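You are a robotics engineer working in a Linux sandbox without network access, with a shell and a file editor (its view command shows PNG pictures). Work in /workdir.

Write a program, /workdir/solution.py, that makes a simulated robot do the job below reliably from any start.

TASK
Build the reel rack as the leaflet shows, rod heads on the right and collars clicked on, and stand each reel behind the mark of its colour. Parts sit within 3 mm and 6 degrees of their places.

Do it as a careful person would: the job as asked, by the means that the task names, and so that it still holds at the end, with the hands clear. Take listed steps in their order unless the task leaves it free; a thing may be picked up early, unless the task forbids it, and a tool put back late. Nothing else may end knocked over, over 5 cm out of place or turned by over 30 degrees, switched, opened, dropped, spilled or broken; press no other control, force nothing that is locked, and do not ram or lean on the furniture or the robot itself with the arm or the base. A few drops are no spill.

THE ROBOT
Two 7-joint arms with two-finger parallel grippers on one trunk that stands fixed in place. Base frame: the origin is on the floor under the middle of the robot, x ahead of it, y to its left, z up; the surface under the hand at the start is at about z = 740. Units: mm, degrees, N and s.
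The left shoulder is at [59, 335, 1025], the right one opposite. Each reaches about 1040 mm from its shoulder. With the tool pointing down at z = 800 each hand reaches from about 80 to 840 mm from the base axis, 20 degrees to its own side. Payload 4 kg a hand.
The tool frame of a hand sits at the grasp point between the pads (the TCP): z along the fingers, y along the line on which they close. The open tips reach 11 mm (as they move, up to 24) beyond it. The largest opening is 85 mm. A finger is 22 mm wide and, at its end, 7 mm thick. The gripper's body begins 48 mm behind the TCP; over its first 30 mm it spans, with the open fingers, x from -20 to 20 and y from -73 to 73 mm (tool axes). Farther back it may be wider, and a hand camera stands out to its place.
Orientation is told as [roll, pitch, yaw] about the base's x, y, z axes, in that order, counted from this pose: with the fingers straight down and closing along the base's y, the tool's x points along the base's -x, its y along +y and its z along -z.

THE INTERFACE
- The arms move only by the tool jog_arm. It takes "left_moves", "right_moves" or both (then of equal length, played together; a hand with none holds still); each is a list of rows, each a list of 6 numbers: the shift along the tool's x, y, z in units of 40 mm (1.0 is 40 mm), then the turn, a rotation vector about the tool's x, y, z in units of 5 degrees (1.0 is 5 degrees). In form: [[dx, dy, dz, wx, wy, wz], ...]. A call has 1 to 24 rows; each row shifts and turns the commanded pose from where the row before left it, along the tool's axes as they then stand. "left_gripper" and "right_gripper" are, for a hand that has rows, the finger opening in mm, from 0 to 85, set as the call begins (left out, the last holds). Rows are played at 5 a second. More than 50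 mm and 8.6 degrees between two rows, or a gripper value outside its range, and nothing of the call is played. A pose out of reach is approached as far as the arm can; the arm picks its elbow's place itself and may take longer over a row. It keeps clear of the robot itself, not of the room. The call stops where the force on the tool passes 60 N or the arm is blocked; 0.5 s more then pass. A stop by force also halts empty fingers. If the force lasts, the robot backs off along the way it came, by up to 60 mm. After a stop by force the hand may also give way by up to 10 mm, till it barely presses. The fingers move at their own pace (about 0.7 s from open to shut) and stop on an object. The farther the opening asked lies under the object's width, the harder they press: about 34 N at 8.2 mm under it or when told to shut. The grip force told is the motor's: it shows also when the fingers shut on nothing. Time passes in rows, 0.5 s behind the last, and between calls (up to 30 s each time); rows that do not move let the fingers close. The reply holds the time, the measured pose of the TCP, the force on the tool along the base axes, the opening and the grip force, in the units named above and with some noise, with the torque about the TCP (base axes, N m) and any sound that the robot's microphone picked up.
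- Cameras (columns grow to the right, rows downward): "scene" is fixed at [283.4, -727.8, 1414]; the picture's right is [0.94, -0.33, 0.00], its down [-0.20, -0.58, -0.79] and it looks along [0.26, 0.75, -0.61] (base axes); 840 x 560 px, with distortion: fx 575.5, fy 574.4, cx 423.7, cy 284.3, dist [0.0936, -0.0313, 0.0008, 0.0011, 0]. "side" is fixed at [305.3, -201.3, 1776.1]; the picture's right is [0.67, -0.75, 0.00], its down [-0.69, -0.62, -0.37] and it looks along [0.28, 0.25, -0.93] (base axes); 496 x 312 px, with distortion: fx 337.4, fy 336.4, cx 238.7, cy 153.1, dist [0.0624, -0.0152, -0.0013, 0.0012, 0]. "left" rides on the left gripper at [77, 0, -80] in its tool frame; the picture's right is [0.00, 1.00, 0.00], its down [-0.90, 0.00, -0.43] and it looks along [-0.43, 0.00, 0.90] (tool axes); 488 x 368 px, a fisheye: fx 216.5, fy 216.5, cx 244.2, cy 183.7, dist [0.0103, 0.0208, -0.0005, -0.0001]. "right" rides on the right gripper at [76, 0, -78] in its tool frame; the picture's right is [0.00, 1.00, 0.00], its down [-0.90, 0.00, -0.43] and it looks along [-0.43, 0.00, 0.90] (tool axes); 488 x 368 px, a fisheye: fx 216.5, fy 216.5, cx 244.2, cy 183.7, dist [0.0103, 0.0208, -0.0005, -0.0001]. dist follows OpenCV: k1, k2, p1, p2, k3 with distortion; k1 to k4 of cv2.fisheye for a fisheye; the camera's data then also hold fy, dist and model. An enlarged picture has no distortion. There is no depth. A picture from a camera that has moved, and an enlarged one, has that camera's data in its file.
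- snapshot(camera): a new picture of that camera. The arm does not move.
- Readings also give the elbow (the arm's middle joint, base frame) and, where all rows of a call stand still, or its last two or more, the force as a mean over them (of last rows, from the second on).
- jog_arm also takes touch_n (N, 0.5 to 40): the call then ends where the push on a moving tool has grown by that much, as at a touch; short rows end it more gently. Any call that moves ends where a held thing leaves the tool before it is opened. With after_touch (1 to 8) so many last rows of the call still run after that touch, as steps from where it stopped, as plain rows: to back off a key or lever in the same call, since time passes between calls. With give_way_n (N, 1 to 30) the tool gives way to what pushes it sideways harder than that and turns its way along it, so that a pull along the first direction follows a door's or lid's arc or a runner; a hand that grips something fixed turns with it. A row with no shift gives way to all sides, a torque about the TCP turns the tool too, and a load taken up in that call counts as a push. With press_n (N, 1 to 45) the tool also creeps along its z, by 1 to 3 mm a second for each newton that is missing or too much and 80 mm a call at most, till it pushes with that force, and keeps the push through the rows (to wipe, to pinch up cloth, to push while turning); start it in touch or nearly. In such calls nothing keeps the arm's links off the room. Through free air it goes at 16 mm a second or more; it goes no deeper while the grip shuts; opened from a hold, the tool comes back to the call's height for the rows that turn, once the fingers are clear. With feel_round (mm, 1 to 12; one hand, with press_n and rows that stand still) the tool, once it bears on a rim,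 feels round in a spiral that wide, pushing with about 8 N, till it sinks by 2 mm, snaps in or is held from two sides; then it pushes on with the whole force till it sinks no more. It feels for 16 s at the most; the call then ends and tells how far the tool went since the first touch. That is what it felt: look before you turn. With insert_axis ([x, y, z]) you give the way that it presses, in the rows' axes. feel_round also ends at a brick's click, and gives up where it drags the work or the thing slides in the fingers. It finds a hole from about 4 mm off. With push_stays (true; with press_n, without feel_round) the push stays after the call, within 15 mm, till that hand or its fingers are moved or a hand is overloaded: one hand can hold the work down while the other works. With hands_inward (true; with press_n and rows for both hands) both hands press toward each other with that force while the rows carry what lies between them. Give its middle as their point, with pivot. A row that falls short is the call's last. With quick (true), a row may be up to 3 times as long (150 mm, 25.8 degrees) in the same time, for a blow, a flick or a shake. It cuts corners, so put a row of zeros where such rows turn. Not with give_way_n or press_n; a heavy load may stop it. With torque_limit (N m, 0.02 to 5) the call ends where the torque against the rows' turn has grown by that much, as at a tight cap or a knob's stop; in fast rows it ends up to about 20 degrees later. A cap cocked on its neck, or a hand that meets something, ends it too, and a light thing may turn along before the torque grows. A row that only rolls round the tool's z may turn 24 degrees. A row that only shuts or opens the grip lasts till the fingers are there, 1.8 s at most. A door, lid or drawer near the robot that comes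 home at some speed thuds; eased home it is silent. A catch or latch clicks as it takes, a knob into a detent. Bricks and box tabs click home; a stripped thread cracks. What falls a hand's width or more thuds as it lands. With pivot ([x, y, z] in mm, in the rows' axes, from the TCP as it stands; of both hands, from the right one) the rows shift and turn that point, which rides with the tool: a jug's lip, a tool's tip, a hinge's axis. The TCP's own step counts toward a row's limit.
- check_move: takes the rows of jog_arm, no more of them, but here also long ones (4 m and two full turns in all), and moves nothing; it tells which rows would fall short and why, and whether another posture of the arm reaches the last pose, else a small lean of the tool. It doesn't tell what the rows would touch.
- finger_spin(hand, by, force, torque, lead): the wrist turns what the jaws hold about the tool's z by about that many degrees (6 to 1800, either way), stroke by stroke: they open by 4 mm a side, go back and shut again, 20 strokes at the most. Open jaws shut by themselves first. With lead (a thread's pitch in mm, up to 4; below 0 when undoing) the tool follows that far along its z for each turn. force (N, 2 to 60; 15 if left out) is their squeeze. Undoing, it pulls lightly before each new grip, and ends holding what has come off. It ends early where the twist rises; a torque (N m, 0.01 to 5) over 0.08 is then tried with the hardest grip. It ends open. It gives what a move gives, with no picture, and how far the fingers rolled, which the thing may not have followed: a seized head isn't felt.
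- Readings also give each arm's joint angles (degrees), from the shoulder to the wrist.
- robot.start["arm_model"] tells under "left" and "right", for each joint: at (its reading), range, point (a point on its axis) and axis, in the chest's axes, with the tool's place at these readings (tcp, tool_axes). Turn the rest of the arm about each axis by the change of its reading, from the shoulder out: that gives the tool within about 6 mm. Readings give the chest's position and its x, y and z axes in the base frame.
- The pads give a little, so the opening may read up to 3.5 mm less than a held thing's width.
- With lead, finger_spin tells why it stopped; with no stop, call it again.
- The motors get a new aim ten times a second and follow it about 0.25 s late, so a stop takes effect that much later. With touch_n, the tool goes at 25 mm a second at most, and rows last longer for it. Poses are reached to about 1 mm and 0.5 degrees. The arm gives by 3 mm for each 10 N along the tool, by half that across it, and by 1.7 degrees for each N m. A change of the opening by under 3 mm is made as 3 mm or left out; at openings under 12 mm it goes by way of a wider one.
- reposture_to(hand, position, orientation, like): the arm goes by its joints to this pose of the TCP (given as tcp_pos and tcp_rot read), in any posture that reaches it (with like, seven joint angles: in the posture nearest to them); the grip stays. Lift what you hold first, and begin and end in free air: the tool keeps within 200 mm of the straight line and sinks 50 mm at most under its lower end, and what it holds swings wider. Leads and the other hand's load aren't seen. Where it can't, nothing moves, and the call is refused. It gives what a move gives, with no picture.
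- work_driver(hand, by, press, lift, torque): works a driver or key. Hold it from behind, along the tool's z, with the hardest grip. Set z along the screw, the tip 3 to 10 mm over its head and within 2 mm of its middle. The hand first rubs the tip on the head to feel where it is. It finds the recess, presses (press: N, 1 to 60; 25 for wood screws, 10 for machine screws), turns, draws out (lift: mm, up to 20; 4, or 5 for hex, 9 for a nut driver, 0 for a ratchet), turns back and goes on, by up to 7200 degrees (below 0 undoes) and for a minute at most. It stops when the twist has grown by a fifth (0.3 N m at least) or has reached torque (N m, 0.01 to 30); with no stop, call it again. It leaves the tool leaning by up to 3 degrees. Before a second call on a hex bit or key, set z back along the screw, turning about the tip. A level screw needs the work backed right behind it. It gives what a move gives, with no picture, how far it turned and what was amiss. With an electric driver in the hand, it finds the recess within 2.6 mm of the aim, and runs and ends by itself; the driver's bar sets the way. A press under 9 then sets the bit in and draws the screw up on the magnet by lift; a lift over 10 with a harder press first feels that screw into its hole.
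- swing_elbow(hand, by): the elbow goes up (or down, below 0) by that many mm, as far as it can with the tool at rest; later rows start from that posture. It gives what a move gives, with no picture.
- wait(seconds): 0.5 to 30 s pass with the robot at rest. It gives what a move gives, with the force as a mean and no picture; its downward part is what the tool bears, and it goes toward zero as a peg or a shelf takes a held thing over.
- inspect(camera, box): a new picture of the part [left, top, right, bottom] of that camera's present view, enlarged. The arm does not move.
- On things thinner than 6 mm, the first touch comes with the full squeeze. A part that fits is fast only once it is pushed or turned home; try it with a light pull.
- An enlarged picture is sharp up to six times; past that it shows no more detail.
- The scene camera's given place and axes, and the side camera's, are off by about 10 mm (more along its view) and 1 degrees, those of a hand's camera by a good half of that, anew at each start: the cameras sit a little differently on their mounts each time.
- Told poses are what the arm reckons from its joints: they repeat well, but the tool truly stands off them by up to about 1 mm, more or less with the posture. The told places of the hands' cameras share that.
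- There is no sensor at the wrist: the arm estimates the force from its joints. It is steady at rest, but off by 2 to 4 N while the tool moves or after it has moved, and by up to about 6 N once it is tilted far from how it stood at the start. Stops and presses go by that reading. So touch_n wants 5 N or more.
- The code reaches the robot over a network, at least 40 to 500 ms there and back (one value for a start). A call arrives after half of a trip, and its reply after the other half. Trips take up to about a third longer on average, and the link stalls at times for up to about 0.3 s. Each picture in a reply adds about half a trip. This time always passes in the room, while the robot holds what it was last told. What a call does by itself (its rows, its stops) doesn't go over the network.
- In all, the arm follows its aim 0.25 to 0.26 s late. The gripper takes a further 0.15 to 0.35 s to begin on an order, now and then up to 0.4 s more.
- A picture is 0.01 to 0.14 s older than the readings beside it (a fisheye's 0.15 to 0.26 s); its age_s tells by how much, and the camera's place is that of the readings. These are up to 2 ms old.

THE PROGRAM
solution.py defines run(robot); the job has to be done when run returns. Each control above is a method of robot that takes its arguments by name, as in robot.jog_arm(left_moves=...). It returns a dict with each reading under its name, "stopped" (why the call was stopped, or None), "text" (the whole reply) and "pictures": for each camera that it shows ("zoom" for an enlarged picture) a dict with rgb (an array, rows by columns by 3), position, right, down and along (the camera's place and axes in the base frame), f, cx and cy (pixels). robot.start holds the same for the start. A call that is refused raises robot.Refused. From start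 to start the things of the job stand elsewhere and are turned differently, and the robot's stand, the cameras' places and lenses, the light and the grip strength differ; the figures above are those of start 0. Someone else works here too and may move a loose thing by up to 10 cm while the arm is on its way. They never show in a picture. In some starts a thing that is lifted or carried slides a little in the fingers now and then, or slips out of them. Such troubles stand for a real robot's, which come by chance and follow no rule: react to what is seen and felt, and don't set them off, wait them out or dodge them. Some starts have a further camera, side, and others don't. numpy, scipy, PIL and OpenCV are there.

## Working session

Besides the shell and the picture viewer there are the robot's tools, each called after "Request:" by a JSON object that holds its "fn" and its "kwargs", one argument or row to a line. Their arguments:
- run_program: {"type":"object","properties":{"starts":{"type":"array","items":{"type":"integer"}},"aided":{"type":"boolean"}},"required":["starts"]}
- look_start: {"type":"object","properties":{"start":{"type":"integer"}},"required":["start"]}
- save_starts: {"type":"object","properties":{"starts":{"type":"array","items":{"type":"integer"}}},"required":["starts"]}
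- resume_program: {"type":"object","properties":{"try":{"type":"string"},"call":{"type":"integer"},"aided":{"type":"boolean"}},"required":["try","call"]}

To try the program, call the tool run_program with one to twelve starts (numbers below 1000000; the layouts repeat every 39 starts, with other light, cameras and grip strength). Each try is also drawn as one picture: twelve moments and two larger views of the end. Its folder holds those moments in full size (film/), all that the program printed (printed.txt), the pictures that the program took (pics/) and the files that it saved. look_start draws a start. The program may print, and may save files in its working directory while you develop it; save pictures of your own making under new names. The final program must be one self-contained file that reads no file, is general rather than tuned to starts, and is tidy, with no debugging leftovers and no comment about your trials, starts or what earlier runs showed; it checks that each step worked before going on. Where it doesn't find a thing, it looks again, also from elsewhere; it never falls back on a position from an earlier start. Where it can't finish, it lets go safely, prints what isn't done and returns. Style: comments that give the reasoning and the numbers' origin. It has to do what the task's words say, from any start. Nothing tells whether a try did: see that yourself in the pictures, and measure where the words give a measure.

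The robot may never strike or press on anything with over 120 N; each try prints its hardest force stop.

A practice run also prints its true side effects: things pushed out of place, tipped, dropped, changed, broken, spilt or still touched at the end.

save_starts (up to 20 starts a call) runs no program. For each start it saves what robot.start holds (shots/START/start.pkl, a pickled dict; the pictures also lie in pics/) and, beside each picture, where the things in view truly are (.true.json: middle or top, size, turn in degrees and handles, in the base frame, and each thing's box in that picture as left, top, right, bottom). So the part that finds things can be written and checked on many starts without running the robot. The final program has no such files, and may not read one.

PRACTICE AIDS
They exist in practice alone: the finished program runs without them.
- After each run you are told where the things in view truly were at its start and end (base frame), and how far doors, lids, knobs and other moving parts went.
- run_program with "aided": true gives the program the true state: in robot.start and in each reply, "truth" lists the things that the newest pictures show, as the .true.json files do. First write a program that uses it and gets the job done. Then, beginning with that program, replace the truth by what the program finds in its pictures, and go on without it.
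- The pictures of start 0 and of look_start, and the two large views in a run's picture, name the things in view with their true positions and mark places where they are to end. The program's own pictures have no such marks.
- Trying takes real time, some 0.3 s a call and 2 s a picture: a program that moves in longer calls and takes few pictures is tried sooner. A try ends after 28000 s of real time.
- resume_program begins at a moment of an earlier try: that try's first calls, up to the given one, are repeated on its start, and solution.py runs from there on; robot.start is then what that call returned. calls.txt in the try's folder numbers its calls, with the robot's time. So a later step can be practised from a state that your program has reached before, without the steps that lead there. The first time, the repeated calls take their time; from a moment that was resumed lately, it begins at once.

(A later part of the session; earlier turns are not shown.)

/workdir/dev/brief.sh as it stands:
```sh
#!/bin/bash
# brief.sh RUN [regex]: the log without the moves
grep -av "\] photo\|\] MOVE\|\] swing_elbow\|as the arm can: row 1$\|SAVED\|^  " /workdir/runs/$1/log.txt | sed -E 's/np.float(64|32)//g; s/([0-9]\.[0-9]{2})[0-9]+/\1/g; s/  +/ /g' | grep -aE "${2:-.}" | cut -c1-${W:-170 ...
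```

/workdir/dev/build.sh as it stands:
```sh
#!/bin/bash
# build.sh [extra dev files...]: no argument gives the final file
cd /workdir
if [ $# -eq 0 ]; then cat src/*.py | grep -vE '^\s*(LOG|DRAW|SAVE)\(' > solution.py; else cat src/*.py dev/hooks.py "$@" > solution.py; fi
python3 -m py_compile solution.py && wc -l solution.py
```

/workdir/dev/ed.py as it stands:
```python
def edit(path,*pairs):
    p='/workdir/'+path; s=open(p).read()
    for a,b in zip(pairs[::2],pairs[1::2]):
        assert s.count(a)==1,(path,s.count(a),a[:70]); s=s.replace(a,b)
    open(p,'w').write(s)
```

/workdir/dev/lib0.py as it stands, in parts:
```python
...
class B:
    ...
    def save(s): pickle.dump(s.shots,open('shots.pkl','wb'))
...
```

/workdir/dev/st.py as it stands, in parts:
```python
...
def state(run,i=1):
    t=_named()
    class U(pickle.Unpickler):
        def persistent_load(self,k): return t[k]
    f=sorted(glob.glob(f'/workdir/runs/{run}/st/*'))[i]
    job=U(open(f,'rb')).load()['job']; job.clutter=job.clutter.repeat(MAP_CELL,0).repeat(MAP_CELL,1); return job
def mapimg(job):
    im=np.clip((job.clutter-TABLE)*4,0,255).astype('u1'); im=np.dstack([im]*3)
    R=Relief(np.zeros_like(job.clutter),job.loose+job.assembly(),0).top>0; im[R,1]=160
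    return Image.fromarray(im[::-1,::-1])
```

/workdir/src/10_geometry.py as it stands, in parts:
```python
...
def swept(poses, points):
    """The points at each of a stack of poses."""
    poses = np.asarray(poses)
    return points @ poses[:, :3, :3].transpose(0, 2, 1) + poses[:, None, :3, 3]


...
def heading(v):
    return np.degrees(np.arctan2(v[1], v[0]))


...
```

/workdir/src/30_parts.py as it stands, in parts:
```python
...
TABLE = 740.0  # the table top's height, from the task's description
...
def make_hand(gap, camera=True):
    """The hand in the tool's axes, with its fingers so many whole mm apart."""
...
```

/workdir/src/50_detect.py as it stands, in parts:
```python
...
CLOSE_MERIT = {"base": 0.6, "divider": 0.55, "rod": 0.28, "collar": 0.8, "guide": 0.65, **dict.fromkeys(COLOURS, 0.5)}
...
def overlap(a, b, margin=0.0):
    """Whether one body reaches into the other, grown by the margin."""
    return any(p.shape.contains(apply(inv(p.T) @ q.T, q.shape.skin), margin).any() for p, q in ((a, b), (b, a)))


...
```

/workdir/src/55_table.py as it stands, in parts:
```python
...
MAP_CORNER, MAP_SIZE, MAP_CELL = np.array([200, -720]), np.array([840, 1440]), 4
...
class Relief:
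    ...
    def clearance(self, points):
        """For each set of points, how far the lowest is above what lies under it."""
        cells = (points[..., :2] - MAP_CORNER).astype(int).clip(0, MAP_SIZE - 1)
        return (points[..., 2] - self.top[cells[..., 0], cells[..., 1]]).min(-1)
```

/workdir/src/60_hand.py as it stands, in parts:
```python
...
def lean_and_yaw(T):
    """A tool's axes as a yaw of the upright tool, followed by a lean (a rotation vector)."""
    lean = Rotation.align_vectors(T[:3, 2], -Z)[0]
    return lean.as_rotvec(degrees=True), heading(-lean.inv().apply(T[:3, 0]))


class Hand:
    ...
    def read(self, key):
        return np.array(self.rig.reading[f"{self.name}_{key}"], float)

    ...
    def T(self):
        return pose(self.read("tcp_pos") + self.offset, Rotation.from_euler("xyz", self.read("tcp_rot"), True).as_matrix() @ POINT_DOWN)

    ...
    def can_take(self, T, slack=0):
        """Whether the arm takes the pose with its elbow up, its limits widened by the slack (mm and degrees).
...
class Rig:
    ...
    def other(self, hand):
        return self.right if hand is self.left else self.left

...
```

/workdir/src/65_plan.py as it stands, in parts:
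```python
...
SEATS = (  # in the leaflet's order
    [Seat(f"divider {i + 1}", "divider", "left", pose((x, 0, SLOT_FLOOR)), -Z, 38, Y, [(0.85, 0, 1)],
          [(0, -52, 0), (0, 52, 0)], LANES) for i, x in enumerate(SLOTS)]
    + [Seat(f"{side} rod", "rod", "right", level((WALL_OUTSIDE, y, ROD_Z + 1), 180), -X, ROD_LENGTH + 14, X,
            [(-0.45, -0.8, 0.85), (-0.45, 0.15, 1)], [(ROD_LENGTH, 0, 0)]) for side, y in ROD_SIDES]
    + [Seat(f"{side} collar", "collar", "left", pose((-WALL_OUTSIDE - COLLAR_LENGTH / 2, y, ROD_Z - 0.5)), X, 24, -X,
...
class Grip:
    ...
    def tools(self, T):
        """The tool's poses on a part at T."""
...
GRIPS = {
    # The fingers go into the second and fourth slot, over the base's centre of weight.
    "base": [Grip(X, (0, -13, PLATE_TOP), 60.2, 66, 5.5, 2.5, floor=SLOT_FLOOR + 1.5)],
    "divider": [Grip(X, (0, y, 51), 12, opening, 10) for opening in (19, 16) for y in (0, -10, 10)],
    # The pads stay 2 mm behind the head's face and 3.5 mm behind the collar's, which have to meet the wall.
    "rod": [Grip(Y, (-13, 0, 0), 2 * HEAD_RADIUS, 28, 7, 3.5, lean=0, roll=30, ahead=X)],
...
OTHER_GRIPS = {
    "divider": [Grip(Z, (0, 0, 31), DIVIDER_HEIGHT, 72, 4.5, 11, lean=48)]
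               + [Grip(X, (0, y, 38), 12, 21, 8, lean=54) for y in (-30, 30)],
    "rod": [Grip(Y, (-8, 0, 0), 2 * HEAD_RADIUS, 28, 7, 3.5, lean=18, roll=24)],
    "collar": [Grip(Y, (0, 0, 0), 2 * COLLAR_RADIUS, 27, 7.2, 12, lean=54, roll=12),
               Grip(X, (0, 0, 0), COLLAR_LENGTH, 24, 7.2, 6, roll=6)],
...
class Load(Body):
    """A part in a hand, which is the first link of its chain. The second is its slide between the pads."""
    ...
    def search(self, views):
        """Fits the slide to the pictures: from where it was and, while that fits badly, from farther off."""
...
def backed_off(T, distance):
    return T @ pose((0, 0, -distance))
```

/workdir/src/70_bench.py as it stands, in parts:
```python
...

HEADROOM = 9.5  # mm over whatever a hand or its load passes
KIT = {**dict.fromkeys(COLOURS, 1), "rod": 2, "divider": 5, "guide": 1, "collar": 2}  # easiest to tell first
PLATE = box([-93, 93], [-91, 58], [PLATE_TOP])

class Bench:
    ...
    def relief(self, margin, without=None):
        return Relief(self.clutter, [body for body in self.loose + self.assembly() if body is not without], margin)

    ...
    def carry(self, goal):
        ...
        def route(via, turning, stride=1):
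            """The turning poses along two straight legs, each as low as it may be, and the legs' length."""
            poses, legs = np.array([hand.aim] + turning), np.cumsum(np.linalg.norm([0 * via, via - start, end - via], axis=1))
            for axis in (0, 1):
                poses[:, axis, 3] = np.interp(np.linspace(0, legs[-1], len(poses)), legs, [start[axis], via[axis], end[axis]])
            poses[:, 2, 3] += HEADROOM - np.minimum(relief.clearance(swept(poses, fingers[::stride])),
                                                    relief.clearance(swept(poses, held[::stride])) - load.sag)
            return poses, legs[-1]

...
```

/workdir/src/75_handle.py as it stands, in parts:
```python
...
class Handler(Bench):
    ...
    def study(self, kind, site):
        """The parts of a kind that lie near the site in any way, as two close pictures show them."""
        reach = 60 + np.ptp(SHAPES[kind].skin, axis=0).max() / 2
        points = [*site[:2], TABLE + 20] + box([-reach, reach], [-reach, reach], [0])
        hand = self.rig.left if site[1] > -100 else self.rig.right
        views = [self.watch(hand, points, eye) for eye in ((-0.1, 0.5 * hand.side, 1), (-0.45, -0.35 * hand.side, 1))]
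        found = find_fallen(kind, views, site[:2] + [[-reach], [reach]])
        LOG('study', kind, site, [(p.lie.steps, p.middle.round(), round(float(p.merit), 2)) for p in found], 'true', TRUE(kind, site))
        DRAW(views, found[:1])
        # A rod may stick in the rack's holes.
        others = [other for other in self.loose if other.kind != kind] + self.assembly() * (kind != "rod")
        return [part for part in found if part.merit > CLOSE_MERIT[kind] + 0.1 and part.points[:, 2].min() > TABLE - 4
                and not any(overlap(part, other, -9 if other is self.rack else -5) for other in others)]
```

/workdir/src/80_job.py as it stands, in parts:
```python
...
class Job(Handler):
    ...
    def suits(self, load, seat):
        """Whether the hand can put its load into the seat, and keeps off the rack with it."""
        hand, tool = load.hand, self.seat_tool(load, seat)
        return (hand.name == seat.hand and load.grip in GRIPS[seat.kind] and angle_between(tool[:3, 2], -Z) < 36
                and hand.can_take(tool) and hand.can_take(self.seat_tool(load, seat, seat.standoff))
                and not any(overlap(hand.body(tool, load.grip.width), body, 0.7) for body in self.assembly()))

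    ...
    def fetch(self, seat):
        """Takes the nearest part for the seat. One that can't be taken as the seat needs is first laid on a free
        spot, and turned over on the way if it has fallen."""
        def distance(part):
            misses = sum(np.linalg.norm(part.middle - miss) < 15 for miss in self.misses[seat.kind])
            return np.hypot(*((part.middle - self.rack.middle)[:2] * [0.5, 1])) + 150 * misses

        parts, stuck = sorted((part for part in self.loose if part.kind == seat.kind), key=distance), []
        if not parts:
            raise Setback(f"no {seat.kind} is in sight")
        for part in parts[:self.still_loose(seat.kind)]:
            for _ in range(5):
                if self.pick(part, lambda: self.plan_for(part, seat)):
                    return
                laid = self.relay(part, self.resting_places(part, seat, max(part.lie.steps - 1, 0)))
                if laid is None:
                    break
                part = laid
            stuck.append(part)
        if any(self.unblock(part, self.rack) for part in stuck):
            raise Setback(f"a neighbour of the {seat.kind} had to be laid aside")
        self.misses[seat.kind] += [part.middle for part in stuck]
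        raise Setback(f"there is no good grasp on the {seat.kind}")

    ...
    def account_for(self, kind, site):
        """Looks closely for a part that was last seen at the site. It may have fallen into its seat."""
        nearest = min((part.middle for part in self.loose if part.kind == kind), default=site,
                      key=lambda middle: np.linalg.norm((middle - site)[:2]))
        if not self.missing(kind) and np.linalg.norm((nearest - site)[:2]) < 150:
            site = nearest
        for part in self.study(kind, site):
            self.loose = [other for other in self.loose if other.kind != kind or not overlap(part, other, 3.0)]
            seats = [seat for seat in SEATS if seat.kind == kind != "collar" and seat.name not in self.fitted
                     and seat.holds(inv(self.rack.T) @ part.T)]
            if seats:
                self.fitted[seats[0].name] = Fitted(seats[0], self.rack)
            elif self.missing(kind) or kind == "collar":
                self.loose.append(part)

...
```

View /workdir/tmp/m.png

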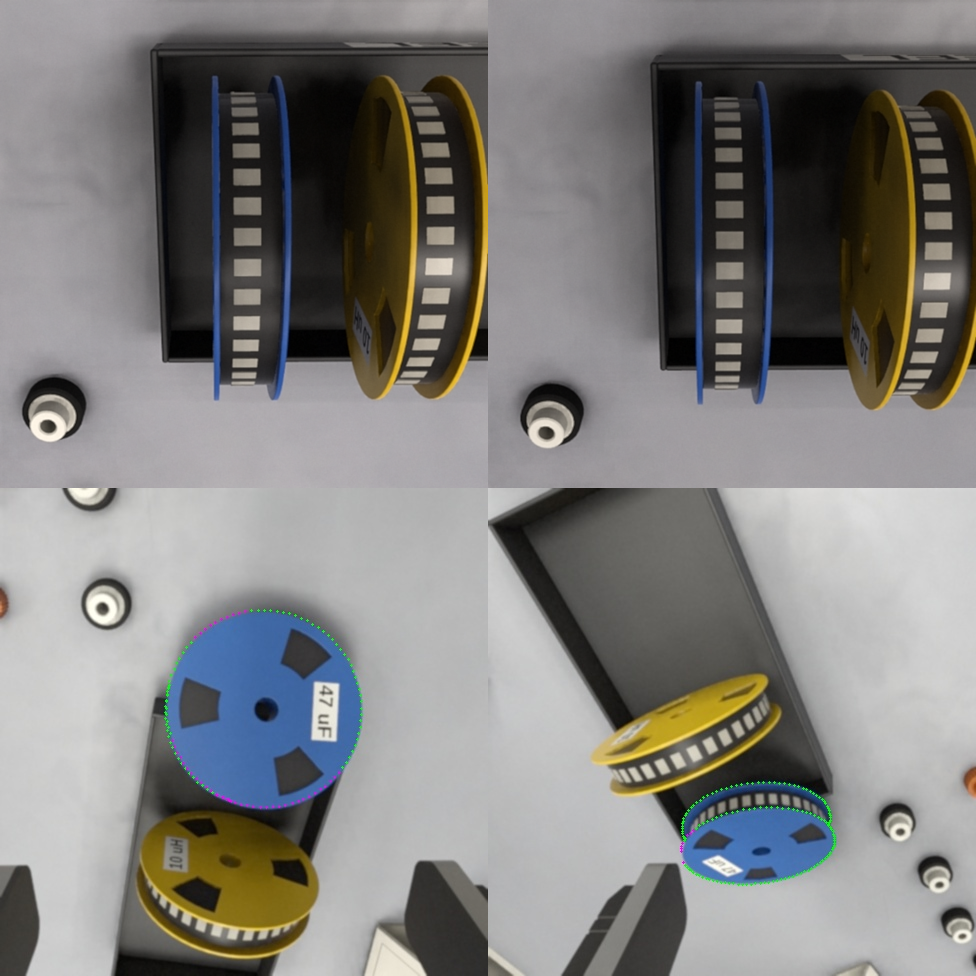

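```bash
cd /workdir && cat > dev/slips.py <<'E'
import re,glob,sys,collections
n=collections.Counter(); s=collections.Counter()
for f in sorted(glob.glob('/workdir/runs/0[1-9]*/log.txt')):
    run=f.split('/')[-2]
    if int(run[:3])<int(sys.argv[1]): continue
    L=open(f,errors='ignore').read().split('\n'); grip=None; kind=None
    for i,l in enumerate(L):
        m=re.search(r'MOVE pick/set_grip moves=1 gripper=0.0 \w \[(.*?)\]',l)
        if m: grip=eval(m[1]); t0=float(re.match(r'\[\d+ (\d+)s',l)[1]); first=True
        m=re.search(r'\] carry (\w+)',l)
        if m: kind=m[1]; k='reel' if kind in('red','green','blue','yellow') else kind; n[k]+=1
        if 'left the tool' in l and 'MOVE' in l:
            p=eval(re.search(r'[lr] (\[.*?\])',l)[1]); s[k]+=1
            st=next((x for x in L[i:i+120] if '] study' in x),'')
            st=re.sub(r'np.float64|array| ','',st); m=re.search(r'\]\[(\(.*?\),[\d.]+\))',st)
            if len(sys.argv)<3 or k==sys.argv[2]: print(run,kind,'row',re.search(r'row (\d+)',l)[1],'lift %.0f'%(p[2]-grip[2]),'way %.0f'%((p[0]-grip[0])**2+(p[1]-grip[1])**2)**.5,'at',[round(x) for x in p[:2]],m and m[1])
print(n,s)
E
python3 dev/slips.py 12
```

```text
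Traceback (most recent call last):
  File "/workdir/dev/slips.py", line 13, in <module>
    p=eval(re.search(r'[lr] (\[.*?\])',l)[1]); s[k]+=1
                                                 ^
NameError: name 'k' is not defined
```

```bash
cd /workdir && sed -i "s/grip=None; kind=None/grip=[0,0,0]; kind=k=None/" dev/slips.py && python3 dev/slips.py 14 | sort -k2,2 -s
```

```text
Counter({'divider': 236, 'reel': 148, 'collar': 142, 'rod': 87, 'base': 45, 'guide': 38}) Counter({'divider': 15, 'reel': 10, 'collar': 6, 'rod': 3, 'base': 2})
014_start0 base row 13 lift 14 way 41 at [427, -82] None
022_start41 base row 24 lift 15 way 31 at [412, -100] None
019_start42 blue row 5 lift 58 way 1 at [689, 336] (0,([678.,336.,791.]),1.0)
022_start46 blue row 5 lift 58 way 1 at [717, 442] (0,([720.,447.,793.]),1.0)
022_start46 blue row 6 lift 59 way 4 at [715, 446] (1,([725.,484.,773.]),0.99)
016_start13 collar row 24 lift 17 way 317 at [497, 57] (0,([528.,39.,745.]),1.0)
017_start14 collar row 10 lift 18 way 101 at [419, 54] (0,([438.,65.,749.]),1.0)
019_start42 collar row 16 lift 16 way 190 at [505, 42] (0,([527.,33.,749.]),0.99)
022_start45 collar row 13 lift 18 way 109 at [500, 98] (0,([497.,85.,749.]),1.0)
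022_start46 collar row 11 lift 18 way 118 at [396, 37] (0,([402.,33.,749.]),1.0)
022_start48 collar row 4 lift 16 way 308 at [499, 139] (0,([497.,146.,749.]),1.0)
014_start0 divider row 8 lift 49 way 359 at [444, -137] (0,([490.,-137.,787.]),0.99)
014_start6 divider row 5 lift 61 way 1 at [500, 305] (0,([499.,304.,771.]),1.0)
015_start12 divider row 7 lift 57 way 21 at [545, 208] (0,([476.,277.,771.]),1.0)
016_start0 divider row 18 lift 32 way 232 at [552, 127] (0,([551.,161.,770.]),1.0)
016_start12 divider row 15 lift 32 way 153 at [538, 38] (0,([534.,71.,771.]),1.0)
016_start13 divider row 5 lift 62 way 0 at [511, 99] (0,([509.,98.,771.]),0.99)
016_start7 divider row 17 lift 31 way 212 at [534, 70] (0,([533.,104.,771.]),1.0)
016_start7 divider row 11 lift 31 way 111 at [542, -7] (0,([542.,28.,771.]),1.0)
017_start15 divider row 23 lift 32 way 312 at [526, 158] (0,([529.,193.,771.]),1.0)
018_start20 divider row 22 lift 30 way 192 at [537, -28] (0,([537.,4.,771.]),1.0)
018_start20 divider row 24 lift 32 way 323 at [538, 47] (0,([538.,78.,771.]),1.0)
018_start21 divider row 20 lift 32 way 263 at [541, 72] (0,([542.,106.,771.]),1.0)
019_start48 divider row 7 lift 36 way 429 at [544, -148] (0,([542.,-113.,771.]),1.0)
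022_start46 divider row 23 lift 32 way 281 at [541, 13] (0,([531.,46.,771.]),1.0)
022_start48 divider row 22 lift 32 way 285 at [543, -97] (0,([542.,-62.,771.]),1.0)
016_start7 green row 12 lift 30 way 97 at [654, 203] (0,([662.,233.,791.]),1.0)
019_start23 green row 12 lift 30 way 107 at [670, 124] (0,([686.,152.,791.]),1.0)
022_start48 green row 15 lift 29 way 144 at [689, 66] (0,([700.,111.,793.]),1.0)
015_start7 rod row 11 lift 23 way 206 at [527, -364] (0,([439.,-310.,742.]),0.79)
019_start48 rod row 4 lift 48 way 0 at [728, -341] (0,([727.,-235.,747.]),0.87)
022_start41 rod row 19 lift 22 way 208 at [408, -440] (0,([454.,-334.,747.]),0.86)
014_start6 yellow row 21 lift 30 way 238 at [601, 10] (0,([612.,55.,791.]),1.0)
016_start13 yellow row 12 lift 85 way 382 at [534, -156] (0,([532.,-160.,791.]),1.0)
019_start42 yellow row 13 lift 59 way 444 at [533, -129] (0,([538.,-81.,791.]),1.0)
022_start48 yellow row 6 lift 61 way 9 at [712, 296] (0,([717.,308.,793.]),1.0)
```

```bash
cd /workdir/dev && ls ../runs/022_start41/st | tr '\n' ' '; cat > t41.py <<'E'
exec(open('st.py').read())
run,i,kind=sys.argv[1],int(sys.argv[2]),sys.argv[3]
job=state(run,i)
seat=next(s for s in SEATS if s.name not in job.fitted)
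for part in [p for p in job.loose if p.kind==kind][:2]:
  print(part.middle,heading(part.T[:3,0]),part.lie.steps,seat.name)
  reliefs=[job.relief(m,without=part) for m in (0,2,5)]
  for rank,grip in enumerate(OTHER_GRIPS.get(kind,[])+GRIPS[kind]):
    rows=[]; n=0
    for tool in grip.tools(part.T):
        n+=1
        for hand in job.rig.hands:
            ok=hand.can_take(tool) and hand.can_take(backed_off(tool,40))
            if not ok: continue
            points=swept([backed_off(tool,b) for b in (0,15,40)],make_hand(grip.opening).skin)
            c=[r.clearance(points).min() for r in reliefs]
            P=points.reshape(-1,3); cells=(P[:,:2]-MAP_CORNER).astype(int).clip(0,MAP_SIZE-1); d=P[:,2]-reliefs[0].top[cells[:,0],cells[:,1]]
            rows.append((round(c[0],1),hand.name,lean_and_yaw(tool),P[d.argmin()].round(),job.suits(Load(hand,part,grip,tool),seat)))
    rows.sort(key=lambda r:-r[0]); print(rank,n,len(rows)); [print('  ',r) for r in rows[:3]]
mapimg(job).resize((1080,630)).save('/workdir/tmp/map.png')
E
python3 t41.py 022_start41 $(ls ../runs/022_start41/st | grep -n ^303 | cut -d: -f1 | awk '{print $1-1}') rod
```

```text
000_t0.0.pkl 020_t36.5.pkl 035_t80.3.pkl 058_t133.2.pkl 074_t189.7.pkl 107_t237.7.pkl 140_t285.2.pkl 174_t334.3.pkl 201_t379.1.pkl 215_t427.8.pkl 243_t477.3.pkl 274_t548.7.pkl 303_t623.7.pkl 328_t705.6.pkl 372_t810.8.pkl 419_t893.7.pkl 464_t974.9.pkl 490_t1018.7.pkl 515_t1060.0.pkl 541_t1104.5.pkl 568_t1148.9.pkl 594_t1191.5.pkl [ 435.78 -321.15  789.34] 87.75026516383633 0 front rod
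0 126 126
   (np.float64(-1.4), 'right', (array([-16.57, -14.4 ,   0.  ]), np.float64(95.41788399296934)), array([ 448., -428.,  769.]), False)
   (np.float64(-1.4), 'right', (array([-16.57, -14.4 ,   0.  ]), np.float64(-84.58211600703066)), array([ 448., -428.,  769.]), False)
   (np.float64(-2.5), 'right', (array([-11.05, -14.02,   0.  ]), np.float64(93.60804675768773)), array([ 448., -428.,  767.]), False)
1 11 11
   (np.float64(-4.2), 'right', (array([  0.01, -19.71,   0.  ]), np.float64(90.03346003842421)), array([ 447., -428.,  766.]), False)
   (np.float64(-5.8), 'right', (array([  0.01, -13.71,   0.  ]), np.float64(90.03346003842421)), array([ 447., -428.,  764.]), False)
   (np.float64(-7.4), 'right', (array([ 0.  , -7.71,  0.  ]), np.float64(90.03346003842421)), array([ 447., -428.,  763.]), False)
```

View /workdir/tmp/map.png

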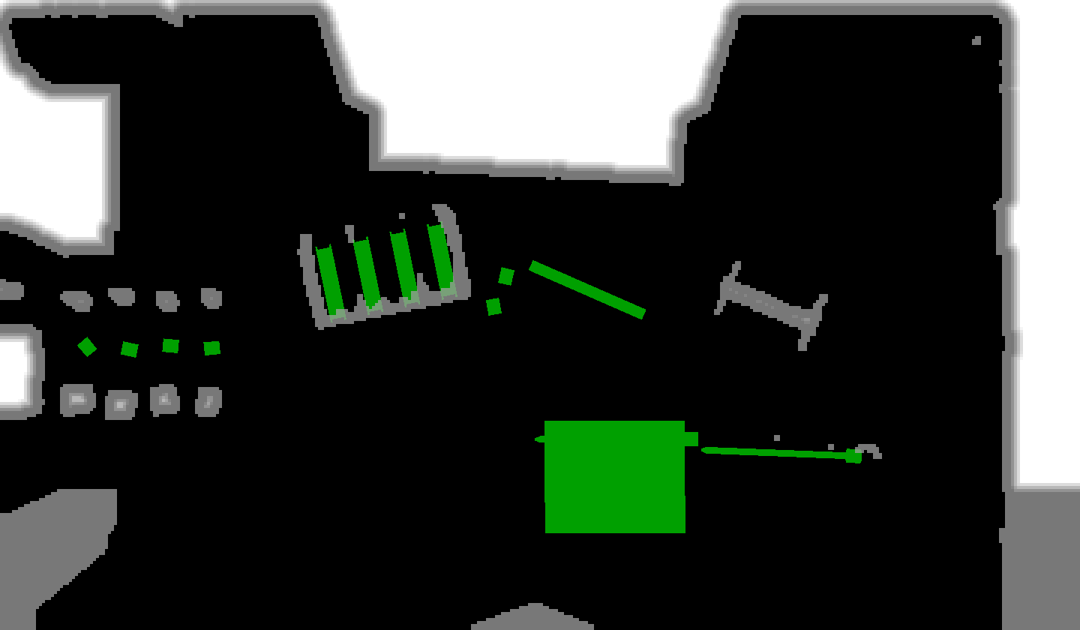

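```bash
cd /workdir/dev && cat > p1.py <<'E'
from ed import edit
edit('src/80_job.py',
'''        for part in self.study(kind, site):
            self.loose = [other for other in self.loose if other.kind != kind or not overlap(part, other, 3.0)]
''','''        found = self.study(kind, site)
        self.loose = [other for other in self.loose if other.kind != kind or not any(overlap(part, other, 8.0) for part in found)]
        for part in found:
''',
'''f"a neighbour of the {seat.kind} had''','''f"a neighbour of the {seat.name} had''',
'''f"there is no good grasp on the {seat.kind}"''','''f"there is no good grasp on the {seat.name}"''')
edit('src/75_handle.py',
'''        return [part for part in found if part.merit > CLOSE_MERIT[kind] + 0.1 and part.points[:, 2].min() > TABLE - 4
                and not any(overlap(part, other, -9 if other is self.rack else -5) for other in others)]
''','''        found = [part for part in found if part.merit > CLOSE_MERIT[kind] + 0.1 and part.points[:, 2].min() > TABLE - 4
                 and not any(overlap(part, other, -9 if other is self.rack else -5) for other in others)]
        return [part for part in found if part.merit > 0.7 * found[0].merit]  # a ghost fits only one of the pictures
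''')
edit('src/70_bench.py',
'''            poses[:, 2, 3] += HEADROOM - np.minimum(relief.clearance(swept(poses, fingers[::stride])),
                                                    relief.clearance(swept(poses, held[::stride])) - load.sag)
''','''            points = swept(poses, held[::stride])
            poses[:, 2, 3] += HEADROOM - np.min([relief.clearance(swept(poses, fingers[::stride])), relief.clearance(points) - CREEP,
                                                 points[..., 2].min(1) - TABLE - load.sag], 0)
''',
'''HEADROOM = 9.5  # mm over whatever a hand or its load passes
''','''HEADROOM = 9.5  # mm over whatever a hand or its load passes
CREEP = 6.0     # and so much more for a load, which may slide down a little in the fingers
''')
E
python3 p1.py && cd .. && dev/build.sh dev/exp_job.py && cd dev && python3 dry.py 8 9 10 && grep -n "sag" ../src/*.py
```

```text
2098 solution.py
8 cpu 8 sim 565 rack [ 410. -100.] bR0 dL0 dL0 dL0 dL0 dL0 rR0 rR0 cL0 cR5 cL0 gL11 gL0 rL0 bL0 yL0 []
9 cpu 9 sim 612 rack [ 420. -160.] bR0 dL0 dL0 dL0 dL0 dL0 rR0 rR5 cR5 cL0 cL13 cL0 gL0 gL0 rL0 bL0 yL0 []
10 cpu 8 sim 550 rack [ 420. -100.] bR0 dL0 dL0 dL0 dL0 dL0 rR0 rR0 cL0 cL0 cL11 gL0 gL0 rL0 bL0 yL0 []
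../src/50_detect.py:133:    """Fits the part to the pictures that show it, which may disagree by a few mm. Its merit is the share of its
../src/65_plan.py:122:    def sag(self):
../src/70_bench.py:82:                                                 points[..., 2].min(1) - TABLE - load.sag], 0)
../src/75_handle.py:108:        self.carry(shifted(tool, Z * (HEADROOM + self.load.sag)))
```

Request:
{"fn": "run_program", "kwargs": {
  "starts": [47,49,50,51,53,54,55]
}}

```text
start 47: the program ran to its end; ended at 820 s after 441 calls; force stops 0; side effects: none; picture: runs/023_start47/film.png
truly, at the start (base frame, mm): reel rack base middle [459.0, -35.0, 763.0], turned -41.0 degrees; black divider middle [521.0, 361.0, 771.0], turned -110.0 degrees; black divider middle [510.0, 292.0, 771.0], turned -68.0 degrees; black divider middle [497.0, 236.0, 771.0], turned -85.0 degrees; black divider middle [533.0, 197.0, 771.0], turned -82.0 degrees; black divider middle [518.0, 136.0, 771.0], turned -66.0 degrees; steel rod middle [534.0, -283.0, 758.0], turned -29.0 degrees; steel rod middle [579.0, -306.0, 758.0], turned -29.0 degrees; grey tape guide middle [661.0, -112.0, 750.0], turned -118.0 degrees; blue reel middle [682.0, 282.0, 793.0], turned 49.0 degrees; yellow reel middle [693.0, 233.0, 793.0], turned 49.0 degrees; red reel middle [704.0, 183.0, 793.0], turned 49.0 degrees; green reel middle [716.0, 134.0, 793.0], turned 49.0 degrees; orange collar middle [743.0, -59.0, 749.0], turned 68.0 degrees; orange collar middle [631.0, 8.0, 749.0], turned 98.0 degrees; rod rest middle [556.0, -295.0, 750.0], turned -117.0 degrees
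truly, at the end (base frame, mm): reel rack base middle [394.0, -100.0, 763.0], turned -90.0 degrees; black divider middle [411.0, -174.0, 781.0], turned -90.0 degrees; black divider middle [411.0, -137.0, 781.0], turned -90.0 degrees; black divider middle [411.0, -101.0, 781.0], turned -90.0 degrees; black divider middle [411.0, -64.0, 781.0], turned -90.0 degrees; black divider middle [410.0, -27.0, 781.0], turned -90.0 degrees; steel rod middle [445.0, -104.0, 773.0], turned 0.0 degrees; steel rod middle [377.0, -104.0, 773.0], turned 0.0 degrees; grey tape guide middle [344.0, -101.0, 768.0], turned 90.0 degrees; blue reel middle [410.0, -119.0, 816.0], turned 1.0 degrees; yellow reel middle [410.0, -156.0, 816.0], turned 0.0 degrees; red reel middle [411.0, -83.0, 816.0], turned -5.0 degrees; green reel middle [411.0, -46.0, 816.0], turned 8.0 degrees; orange collar middle [377.0, 1.0, 773.0], turned 0.0 degrees; orange collar middle [445.0, 1.0, 773.0], turned 0.0 degrees; blue servo middle [507.0, 437.0, 757.0], turned -93.0 degrees
undone [] checked True
cpu 46

start 49: the program ran to its end; ended at 853 s after 461 calls; force stops 0; side effects: none; picture: runs/023_start49/film.png
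truly, at the start (base frame, mm): reel rack base middle [485.0, 27.0, 763.0], turned -22.0 degrees; black divider middle [543.0, 415.0, 771.0], turned -78.0 degrees; black divider middle [496.0, 336.0, 771.0], turned -96.0 degrees; black divider middle [479.0, 166.0, 771.0], turned -96.0 degrees; black divider middle [519.0, 269.0, 771.0], turned -69.0 degrees; black divider middle [509.0, 210.0, 771.0], turned -99.0 degrees; steel rod middle [662.0, -242.0, 758.0], turned -22.0 degrees; steel rod middle [709.0, -260.0, 758.0], turned -22.0 degrees; grey tape guide middle [663.0, 27.0, 750.0], turned -102.0 degrees; blue reel middle [715.0, 362.0, 793.0], turned 32.0 degrees; yellow reel middle [711.0, 312.0, 793.0], turned 32.0 degrees; red reel middle [707.0, 261.0, 793.0], turned 32.0 degrees; green reel middle [703.0, 210.0, 793.0], turned 32.0 degrees; orange collar middle [713.0, 95.0, 749.0], turned 72.0 degrees; orange collar middle [719.0, 141.0, 749.0], turned 59.0 degrees; blue servo middle [507.0, 487.0, 757.0], turned -93.0 degrees
truly, at the end (base frame, mm): reel rack base middle [405.0, -100.0, 763.0], turned -90.0 degrees; black divider middle [422.0, -174.0, 781.0], turned -90.0 degrees; black divider middle [421.0, -137.0, 781.0], turned -90.0 degrees; black divider middle [422.0, -26.0, 781.0], turned -90.0 degrees; black divider middle [421.0, -100.0, 781.0], turned -90.0 degrees; black divider middle [422.0, -63.0, 781.0], turned -90.0 degrees; steel rod middle [455.0, -103.0, 773.0], turned -180.0 degrees; steel rod middle [387.0, -102.0, 773.0], turned -180.0 degrees; grey tape guide middle [355.0, -100.0, 768.0], turned 90.0 degrees; blue reel middle [421.0, -118.0, 816.0], turned -179.0 degrees; yellow reel middle [421.0, -155.0, 816.0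], turned -126.0 degrees; red reel middle [421.0, -82.0, 816.0], turned 180.0 degrees; green reel middle [421.0, -45.0, 816.0], turned 180.0 degrees; orange collar middle [455.0, 3.0, 773.0], turned 179.0 degrees; orange collar middle [387.0, 3.0, 773.0], turned -180.0 degrees; blue servo middle [507.0, 487.0, 757.0], turned -93.0 degrees
undone [] checked True
cpu 46

start 50: the program ran to its end; ended at 846 s after 332 calls; force stops 0; side effects: none; picture: runs/023_start50/film.png
truly, at the start (base frame, mm): reel rack base middle [487.0, 3.0, 763.0], turned 23.0 degrees; black divider middle [403.0, 382.0, 771.0], turned -77.0 degrees; black divider middle [406.0, 210.0, 771.0], turned -125.0 degrees; black divider middle [445.0, 308.0, 771.0], turned -62.0 degrees; black divider middle [523.0, 148.0, 771.0], turned -71.0 degrees; black divider middle [528.0, 207.0, 771.0], turned -73.0 degrees; steel rod middle [561.0, -280.0, 758.0], turned -18.0 degrees; steel rod middle [609.0, -294.0, 758.0], turned -18.0 degrees; grey tape guide middle [653.0, 92.0, 750.0], turned -72.0 degrees; blue reel middle [681.0, 378.0, 793.0], turned 32.0 degrees; yellow reel middle [677.0, 328.0, 793.0], turned 32.0 degrees; red reel middle [674.0, 277.0, 793.0], turned 32.0 degrees; green reel middle [670.0, 227.0, 793.0], turned 32.0 degrees; orange collar middle [741.0, 139.0, 749.0], turned 82.0 degrees; orange collar middle [712.0, -25.0, 749.0], turned 46.0 degrees; blue servo middle [507.0, 487.0, 757.0], turned -93.0 degrees
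truly, at the end (base frame, mm): reel rack base middle [435.0, -100.0, 763.0], turned -91.0 degrees; black divider middle [450.0, -174.0, 781.0], turned -90.0 degrees; black divider middle [452.0, -64.0, 781.0], turned -91.0 degrees; black divider middle [451.0, -137.0, 781.0], turned -90.0 degrees; black divider middle [452.0, -27.0, 781.0], turned -90.0 degrees; black divider middle [451.0, -101.0, 781.0], turned -91.0 degrees; steel rod middle [561.0, -280.0, 758.0], turned -18.0 degrees; steel rod middle [609.0, -294.0, 758.0], turned -18.0 degrees; grey tape guide middle [653.0, 92.0, 750.0], turned -72.0 degrees; blue reel middle [681.0, 378.0, 793.0], turned 32.0 degrees; yellow reel middle [677.0, 328.0, 793.0], turned 32.0 degrees; red reel middle [674.0, 277.0, 793.0], turned 32.0 degrees; green reel middle [670.0, 227.0, 793.0], turned 32.0 degrees; orange collar middle [741.0, 139.0, 749.0], turned 82.0 degrees; orange collar middle [712.0, -25.0, 749.0], turned 46.0 degrees; blue servo middle [507.0, 487.0, 757.0], turned -93.0 degrees
back rod: there is no good grasp on the back rod
back rod: there is no good grasp on the back rod
back rod: there is no good grasp on the back rod
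back rod: there is no good grasp on the back rod
back rod: there is no good grasp on the back rod
back rod: there is no good grasp on the back rod
back rod: there is no good grasp on the back rod
undone ['back rod', 'front rod', 'back collar', 'front collar', 'tape guide', 'green reel', 'red reel', 'blue reel', 'yellow reel'] checked False
cpu 363

start 51: the program ran to its end; ended at 977 s after 443 calls; force stops 0; side effects: none; picture: runs/023_start51/film.png
truly, at the start (base frame, mm): reel rack base middle [468.0, 2.0, 763.0], turned -34.0 degrees; black divider middle [480.0, 349.0, 771.0], turned -71.0 degrees; black divider middle [476.0, 277.0, 771.0], turned -86.0 degrees; black divider middle [545.0, 229.0, 771.0], turned -85.0 degrees; black divider middle [516.0, 189.0, 771.0], turned -89.0 degrees; black divider middle [549.0, 145.0, 771.0], turned -91.0 degrees; steel rod middle [592.0, -265.0, 758.0], turned -29.0 degrees; steel rod middle [637.0, -288.0, 758.0], turned -29.0 degrees; grey tape guide middle [642.0, -39.0, 750.0], turned 101.0 degrees; blue reel middle [707.0, 309.0, 793.0], turned 33.0 degrees; yellow reel middle [705.0, 259.0, 793.0], turned 33.0 degrees; red reel middle [702.0, 208.0, 793.0], turned 33.0 degrees; green reel middle [699.0, 157.0, 793.0], turned 33.0 degrees; orange collar middle [704.0, 64.0, 749.0], turned 89.0 degrees; orange collar middle [702.0, 10.0, 749.0], turned 107.0 degrees; blue servo middle [507.0, 437.0, 757.0], turned -93.0 degrees
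truly, at the end (base frame, mm): reel rack base middle [404.0, -100.0, 763.0], turned -90.0 degrees; black divider middle [421.0, -174.0, 781.0], turned -90.0 degrees; black divider middle [421.0, -137.0, 781.0], turned -90.0 degrees; black divider middle [421.0, -100.0, 781.0], turned -90.0 degrees; black divider middle [421.0, -64.0, 781.0], turned -90.0 degrees; black divider middle [421.0, -27.0, 781.0], turned -90.0 degrees; steel rod middle [455.0, -103.0, 773.0], turned 0.0 degrees; steel rod middle [387.0, -103.0, 773.0], turned 0.0 degrees; grey tape guide middle [355.0, -101.0, 768.0], turned -90.0 degrees; blue reel middle [421.0, -117.0, 816.0], turned 32.0 degrees; yellow reel middle [421.0, -154.0, 816.0], turned -167.0 degrees; red reel middle [421.0, -82.0, 816.0], turned 0.0 degrees; green reel middle [421.0, -45.0, 816.0], turned 0.0 degrees; orange collar middle [387.0, 2.0, 773.0], turned 0.0 degrees; orange collar middle [455.0, 2.0, 773.0], turned 0.0 degrees; blue servo middle [507.0, 437.0, 757.0], turned -93.0 degrees
undone [] checked True
cpu 47

start 53: the program ran to its end; ended at 872 s after 477 calls; force stops 0; side effects: none; picture: runs/023_start53/film.png
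truly, at the start (base frame, mm): reel rack base middle [478.0, 13.0, 763.0], turned -149.0 degrees; black divider middle [583.0, 333.0, 771.0], turned -97.0 degrees; black divider middle [455.0, 280.0, 771.0], turned -94.0 degrees; black divider middle [524.0, 233.0, 771.0], turned -90.0 degrees; black divider middle [571.0, 193.0, 771.0], turned -93.0 degrees; black divider middle [568.0, 153.0, 771.0], turned -87.0 degrees; steel rod middle [607.0, -298.0, 758.0], turned 7.0 degrees; steel rod middle [657.0, -290.0, 758.0], turned 7.0 degrees; grey tape guide middle [674.0, 12.0, 750.0], turned -132.0 degrees; blue reel middle [732.0, 325.0, 793.0], turned 32.0 degrees; yellow reel middle [729.0, 275.0, 793.0], turned 32.0 degrees; red reel middle [725.0, 224.0, 793.0], turned 32.0 degrees; green reel middle [722.0, 173.0, 793.0], turned 32.0 degrees; orange collar middle [694.0, -81.0, 749.0], turned 85.0 degrees; orange collar middle [805.0, -44.0, 749.0], turned 63.0 degrees; rod rest middle [632.0, -294.0, 750.0], turned -81.0 degrees
truly, at the end (base frame, mm): reel rack base middle [406.0, -99.0, 763.0], turned -89.0 degrees; black divider middle [423.0, -172.0, 781.0], turned -90.0 degrees; black divider middle [423.0, -136.0, 781.0], turned -89.0 degrees; black divider middle [423.0, -99.0, 781.0], turned -90.0 degrees; black divider middle [422.0, -62.0, 781.0], turned -90.0 degrees; black divider middle [422.0, -25.0, 781.0], turned -90.0 degrees; steel rod middle [457.0, -102.0, 773.0], turned 0.0 degrees; steel rod middle [388.0, -102.0, 773.0], turned -179.0 degrees; grey tape guide middle [356.0, -100.0, 768.0], turned 90.0 degrees; blue reel middle [422.0, -116.0, 816.0], turned -149.0 degrees; yellow reel middle [423.0, -153.0, 816.0], turned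 3.0 degrees; red reel middle [422.0, -79.0, 816.0], turned -179.0 degrees; green reel middle [422.0, -42.0, 816.0], turned 0.0 degrees; orange collar middle [456.0, 3.0, 773.0], turned 1.0 degrees; orange collar middle [387.0, 3.0, 773.0], turned -180.0 degrees; blue servo middle [557.0, 437.0, 757.0], turned -93.0 degrees
front collar: the collar has moved
undone [] checked True
cpu 60

start 54: the program ran to its end; ended at 1265 s after 539 calls; force stops 0; side effects: none; picture: runs/023_start54/film.png
truly, at the start (base frame, mm): reel rack base middle [625.0, 103.0, 763.0], turned -10.0 degrees; black divider middle [556.0, 470.0, 771.0], turned -81.0 degrees; black divider middle [449.0, 361.0, 771.0], turned -67.0 degrees; black divider middle [582.0, 386.0, 771.0], turned -101.0 degrees; black divider middle [442.0, 265.0, 771.0], turned -64.0 degrees; black divider middle [440.0, 117.0, 771.0], turned -60.0 degrees; steel rod middle [727.0, -139.0, 758.0], turned -7.0 degrees; steel rod middle [777.0, -143.0, 758.0], turned -7.0 degrees; grey tape guide middle [528.0, -184.0, 750.0], turned -13.0 degrees; blue reel middle [773.0, 427.0, 793.0], turned 18.0 degrees; yellow reel middle [758.0, 378.0, 793.0], turned 18.0 degrees; red reel middle [742.0, 330.0, 793.0], turned 18.0 degrees; green reel middle [727.0, 282.0, 793.0], turned 18.0 degrees; orange collar middle [800.0, 158.0, 749.0], turned 49.0 degrees; orange collar middle [760.0, 101.0, 749.0], turned 102.0 degrees; blue servo middle [557.0, 537.0, 757.0], turned -93.0 degrees
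truly, at the end (base frame, mm): reel rack base middle [353.0, -100.0, 763.0], turned -90.0 degrees; black divider middle [370.0, -173.0, 781.0], turned -90.0 degrees; black divider middle [370.0, -100.0, 781.0], turned -90.0 degrees; black divider middle [369.0, -137.0, 781.0], turned -90.0 degrees; black divider middle [370.0, -63.0, 781.0], turned -90.0 degrees; black divider middle [370.0, -27.0, 781.0], turned -90.0 degrees; steel rod middle [404.0, -102.0, 773.0], turned 0.0 degrees; steel rod middle [336.0, -102.0, 773.0], turned 0.0 degrees; grey tape guide middle [528.0, -184.0, 750.0], turned -13.0 degrees; blue reel middle [773.0, 427.0, 793.0], turned 18.0 degrees; yellow reel middle [758.0, 378.0, 793.0], turned 18.0 degrees; red reel middle [742.0, 330.0, 793.0], turned 18.0 degrees; green reel middle [727.0, 282.0, 793.0], turned 18.0 degrees; orange collar middle [404.0, 3.0, 773.0], turned 14.0 degrees; orange collar middle [400.0, 5.0, 748.0], turned -48.0 degrees; blue servo middle [557.0, 537.0, 757.0], turned -93.0 degrees
placing the base: the base has moved
back collar: stopped in row 19 (left hand): the held thing left the tool; the commanded pose is now the measured one
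back collar: stopped in row 4 (left hand): the held thing left the tool; the commanded pose is now the measured one
front collar: there is no good grasp on the front collar
front collar: there is no good grasp on the front collar
front collar: there is no good grasp on the front collar
front collar: there is no good grasp on the front collar
front collar: there is no good grasp on the front collar
front collar: there is no good grasp on the front collar
front collar: the collar is not where it seemed to be
undone ['front collar', 'tape guide', 'green reel', 'red reel', 'blue reel', 'yellow reel'] checked False
cpu 258

start 55: the program ran to its end; ended at 777 s after 454 calls; force stops 0; side effects: none; picture: runs/023_start55/film.png
truly, at the start (base frame, mm): reel rack base middle [495.0, -85.0, 763.0], turned -119.0 degrees; black divider middle [509.0, 374.0, 771.0], turned -100.0 degrees; black divider middle [536.0, 292.0, 771.0], turned -98.0 degrees; black divider middle [419.0, 234.0, 771.0], turned -100.0 degrees; black divider middle [416.0, 94.0, 771.0], turned -82.0 degrees; black divider middle [532.0, 117.0, 771.0], turned -58.0 degrees; steel rod middle [694.0, -284.0, 758.0], turned 27.0 degrees; steel rod middle [737.0, -259.0, 758.0], turned 27.0 degrees; grey tape guide middle [671.0, 47.0, 750.0], turned -112.0 degrees; blue reel middle [683.0, 331.0, 793.0], turned 32.0 degrees; yellow reel middle [680.0, 280.0, 793.0], turned 32.0 degrees; red reel middle [677.0, 230.0, 793.0], turned 32.0 degrees; green reel middle [673.0, 179.0, 793.0], turned 32.0 degrees; orange collar middle [775.0, -61.0, 749.0], turned 86.0 degrees; orange collar middle [670.0, -73.0, 749.0], turned 54.0 degrees; rod rest middle [716.0, -272.0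, 750.0], turned -60.0 degrees
truly, at the end (base frame, mm): reel rack base middle [402.0, -99.0, 763.0], turned -90.0 degrees; black divider middle [419.0, -173.0, 781.0], turned -90.0 degrees; black divider middle [419.0, -136.0, 781.0], turned -90.0 degrees; black divider middle [419.0, -99.0, 781.0], turned -90.0 degrees; black divider middle [419.0, -25.0, 781.0], turned -90.0 degrees; black divider middle [419.0, -62.0, 781.0], turned -90.0 degrees; steel rod middle [385.0, -101.0, 773.0], turned -180.0 degrees; steel rod middle [453.0, -102.0, 773.0], turned 0.0 degrees; grey tape guide middle [353.0, -99.0, 768.0], turned 90.0 degrees; blue reel middle [419.0, -117.0, 816.0], turned -1.0 degrees; yellow reel middle [419.0, -154.0, 816.0], turned 166.0 degrees; red reel middle [419.0, -80.0, 816.0], turned -1.0 degrees; green reel middle [419.0, -43.0, 816.0], turned -3.0 degrees; orange collar middle [385.0, 4.0, 773.0], turned 0.0 degrees; orange collar middle [453.0, 4.0, 773.0], turned 0.0 degrees; blue servo middle [507.0, 437.0, 757.0], turned -93.0 degrees
undone [] checked True
cpu 48
```

```bash
cd /workdir/dev; ls ../runs/023_start50/st | tr '\n' ' '; python3 t41.py 023_start50 7 rod; cp ../tmp/map.png ../tmp/map1.png;  python3 -c "
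exec(open('st.py').read())
a=mapimg(state('023_start50',1)).resize((1080,630)); b=Image.open('/workdir/tmp/map1.png'); M=Image.new('RGB',(1080,630)); M.paste(a.crop((300,0,1080,630)).resize((540,436)),(0,0)); M.paste(b.crop((300,0,1080,630)).resize((540,436)),(540,0)); M.crop((0,0,1080,436)).save('/workdir/tmp/map.png')"
```

```text
000_t0.0.pkl 022_t43.6.pkl 037_t86.1.pkl 064_t129.7.pkl 088_t170.3.pkl 115_t213.5.pkl 142_t259.5.pkl 168_t307.2.pkl 191_t376.2.pkl 219_t467.6.pkl 247_t559.5.pkl 275_t649.0.pkl 303_t739.8.pkl 330_t830.5.pkl [ 560.27 -279.26  758.01] 75.24638773747459 0 back rod
0 126 130
   (np.float64(-16.8), 'right', (array([ 4.25, -7.34,  0.  ]), np.float64(74.93165830748563)), array([ 555., -385.,  753.]), False)
   (np.float64(-17.0), 'right', (array([ 4.25, -7.34,  0.  ]), np.float64(-105.06834169251437)), array([ 553., -384.,  753.]), False)
   (np.float64(-17.8), 'right', (array([ 15.79, -10.47,   0.  ]), np.float64(74.2952460281578)), array([ 524., -364.,  752.]), False)
1 11 11
   (np.float64(-16.6), 'right', (array([-1.53, -5.8 ,  0.  ]), np.float64(75.24638773341668)), array([ 554., -373.,  753.]), True)
   (np.float64(-18.5), 'right', (array([-0., -0.,  0.]), np.float64(75.24638773341668)), array([ 554., -373.,  752.]), True)
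   (np.float64(-20.6), 'right', (array([1.53, 5.8 , 0.  ]), np.float64(75.24638773341668)), array([ 556., -374.,  749.]), True)
[ 607.29 -295.16  758.01] 75.35929224038173 0 back rod
0 126 126
   (np.float64(-16.8), 'right', (array([18.89,  1.37,  0.  ]), np.float64(-103.68954329212703)), array([ 605., -383.,  753.]), False)
   (np.float64(-18.1), 'right', (array([17.42, -4.55,  0.  ]), np.float64(75.35930254596735)), array([ 563., -383.,  752.]), False)
   (np.float64(-18.1), 'right', (array([13.1 ,  2.83,  0.  ]), np.float64(75.99049501880938)), array([ 605., -384.,  752.]), False)
1 11 11
   (np.float64(-10.6), 'right', (array([ 7.58, 29.03,  0.  ]), np.float64(75.35929223907915)), array([ 569., -381.,  759.]), True)
   (np.float64(-12.2), 'right', (array([ 6.07, 23.22,  0.  ]), np.float64(75.35929223907915)), array([ 569., -381.,  758.]), True)
   (np.float64(-13.8), 'right', (array([ 4.55, 17.42,  0.  ]), np.float64(75.35929223907915)), array([ 569., -381.,  756.]), True)
```

View /workdir/tmp/map.png

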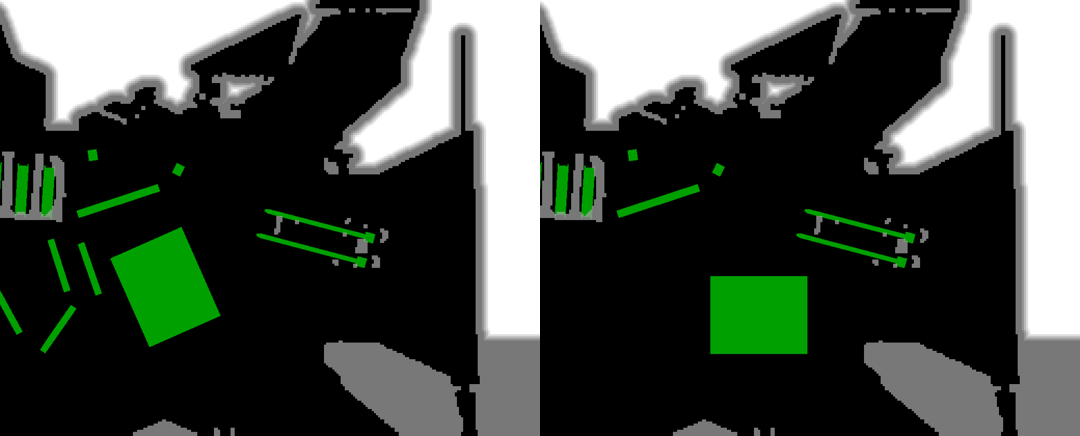

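```bash
cd /workdir && W=210 dev/brief.sh 023_start54 'SETBACK|study|find_again collar|carry collar|grasp ' | tail -32 | head -22
```

```text
[253 510s] find_again collar merit 1.00 [759.41 100.84 748.66] yaw -61.1 true None
[253 510s] grasp left [ 0. 6. -0.] width 20.0
[258 517s] carry collar via [628.19 101.26] length 260 fall [18. 18. 18. 18. 18. 18.]
[267 537s] find_again collar merit 1.00 [500.53 98.19 748.66] yaw 0.2 true None
[267 537s] grasp left [ 0. 0. -0.] width 20.0
[272 544s] carry collar via [448.88 65.19] length 112 fall [18. 18. 18. 18. 18. 18. 18. 18. 18. 18. 18. 18. 25.]
[273 548s] SETBACK back collar stopped in row 19 (left hand): the held thing left the tool; the commanded pose is now the measured one
[296 608s] study collar [453.01 78.03 748.65] [(0, array([453., 78., 749.]), 1.0)] true None
[298 614s] find_again collar merit 1.00 [453.03 78.41 748.66] yaw 96.0 true None
[298 614s] grasp left [0. 0. 0.] width 20.0
[303 621s] carry collar via [428.63 52.1 ] length 64 fall [18. 18. 18. 18. 18. 18. 18. 18.]
[305 627s] SETBACK back collar stopped in row 4 (left hand): the held thing left the tool; the commanded pose is now the measured one
[334 711s] study collar [398.67 4.17 748.34] [(1, array([400., 4., 748.]), 1.0)] true None
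[337 722s] find_again collar merit 1.00 [799.33 156.66 748.66] yaw -114.0 true None
[337 722s] grasp left [-12. 0. 0.] width 20.0
[342 730s] carry collar via [647.77 129.04] length 301 fall [18. 18. 18. 18. 18. 18. 18.]
[350 744s] find_again collar merit 1.00 [503.59 99.15 748.66] yaw 135.5 true None
[350 744s] grasp left [0. 0. 0.] width 20.0
[355 751s] carry collar via [455.89 63.26] length 122 fall [18. 18. 18. 18. 18. 18. 32.]
[376 786s] SETBACK front collar there is no good grasp on the front collar
[398 843s] study collar [398.71 3.62 748.28] [(1, array([400., 4., 748.]), 1.0)] true None
[398 843s] SETBACK front collar there is no good grasp on the front collar
```

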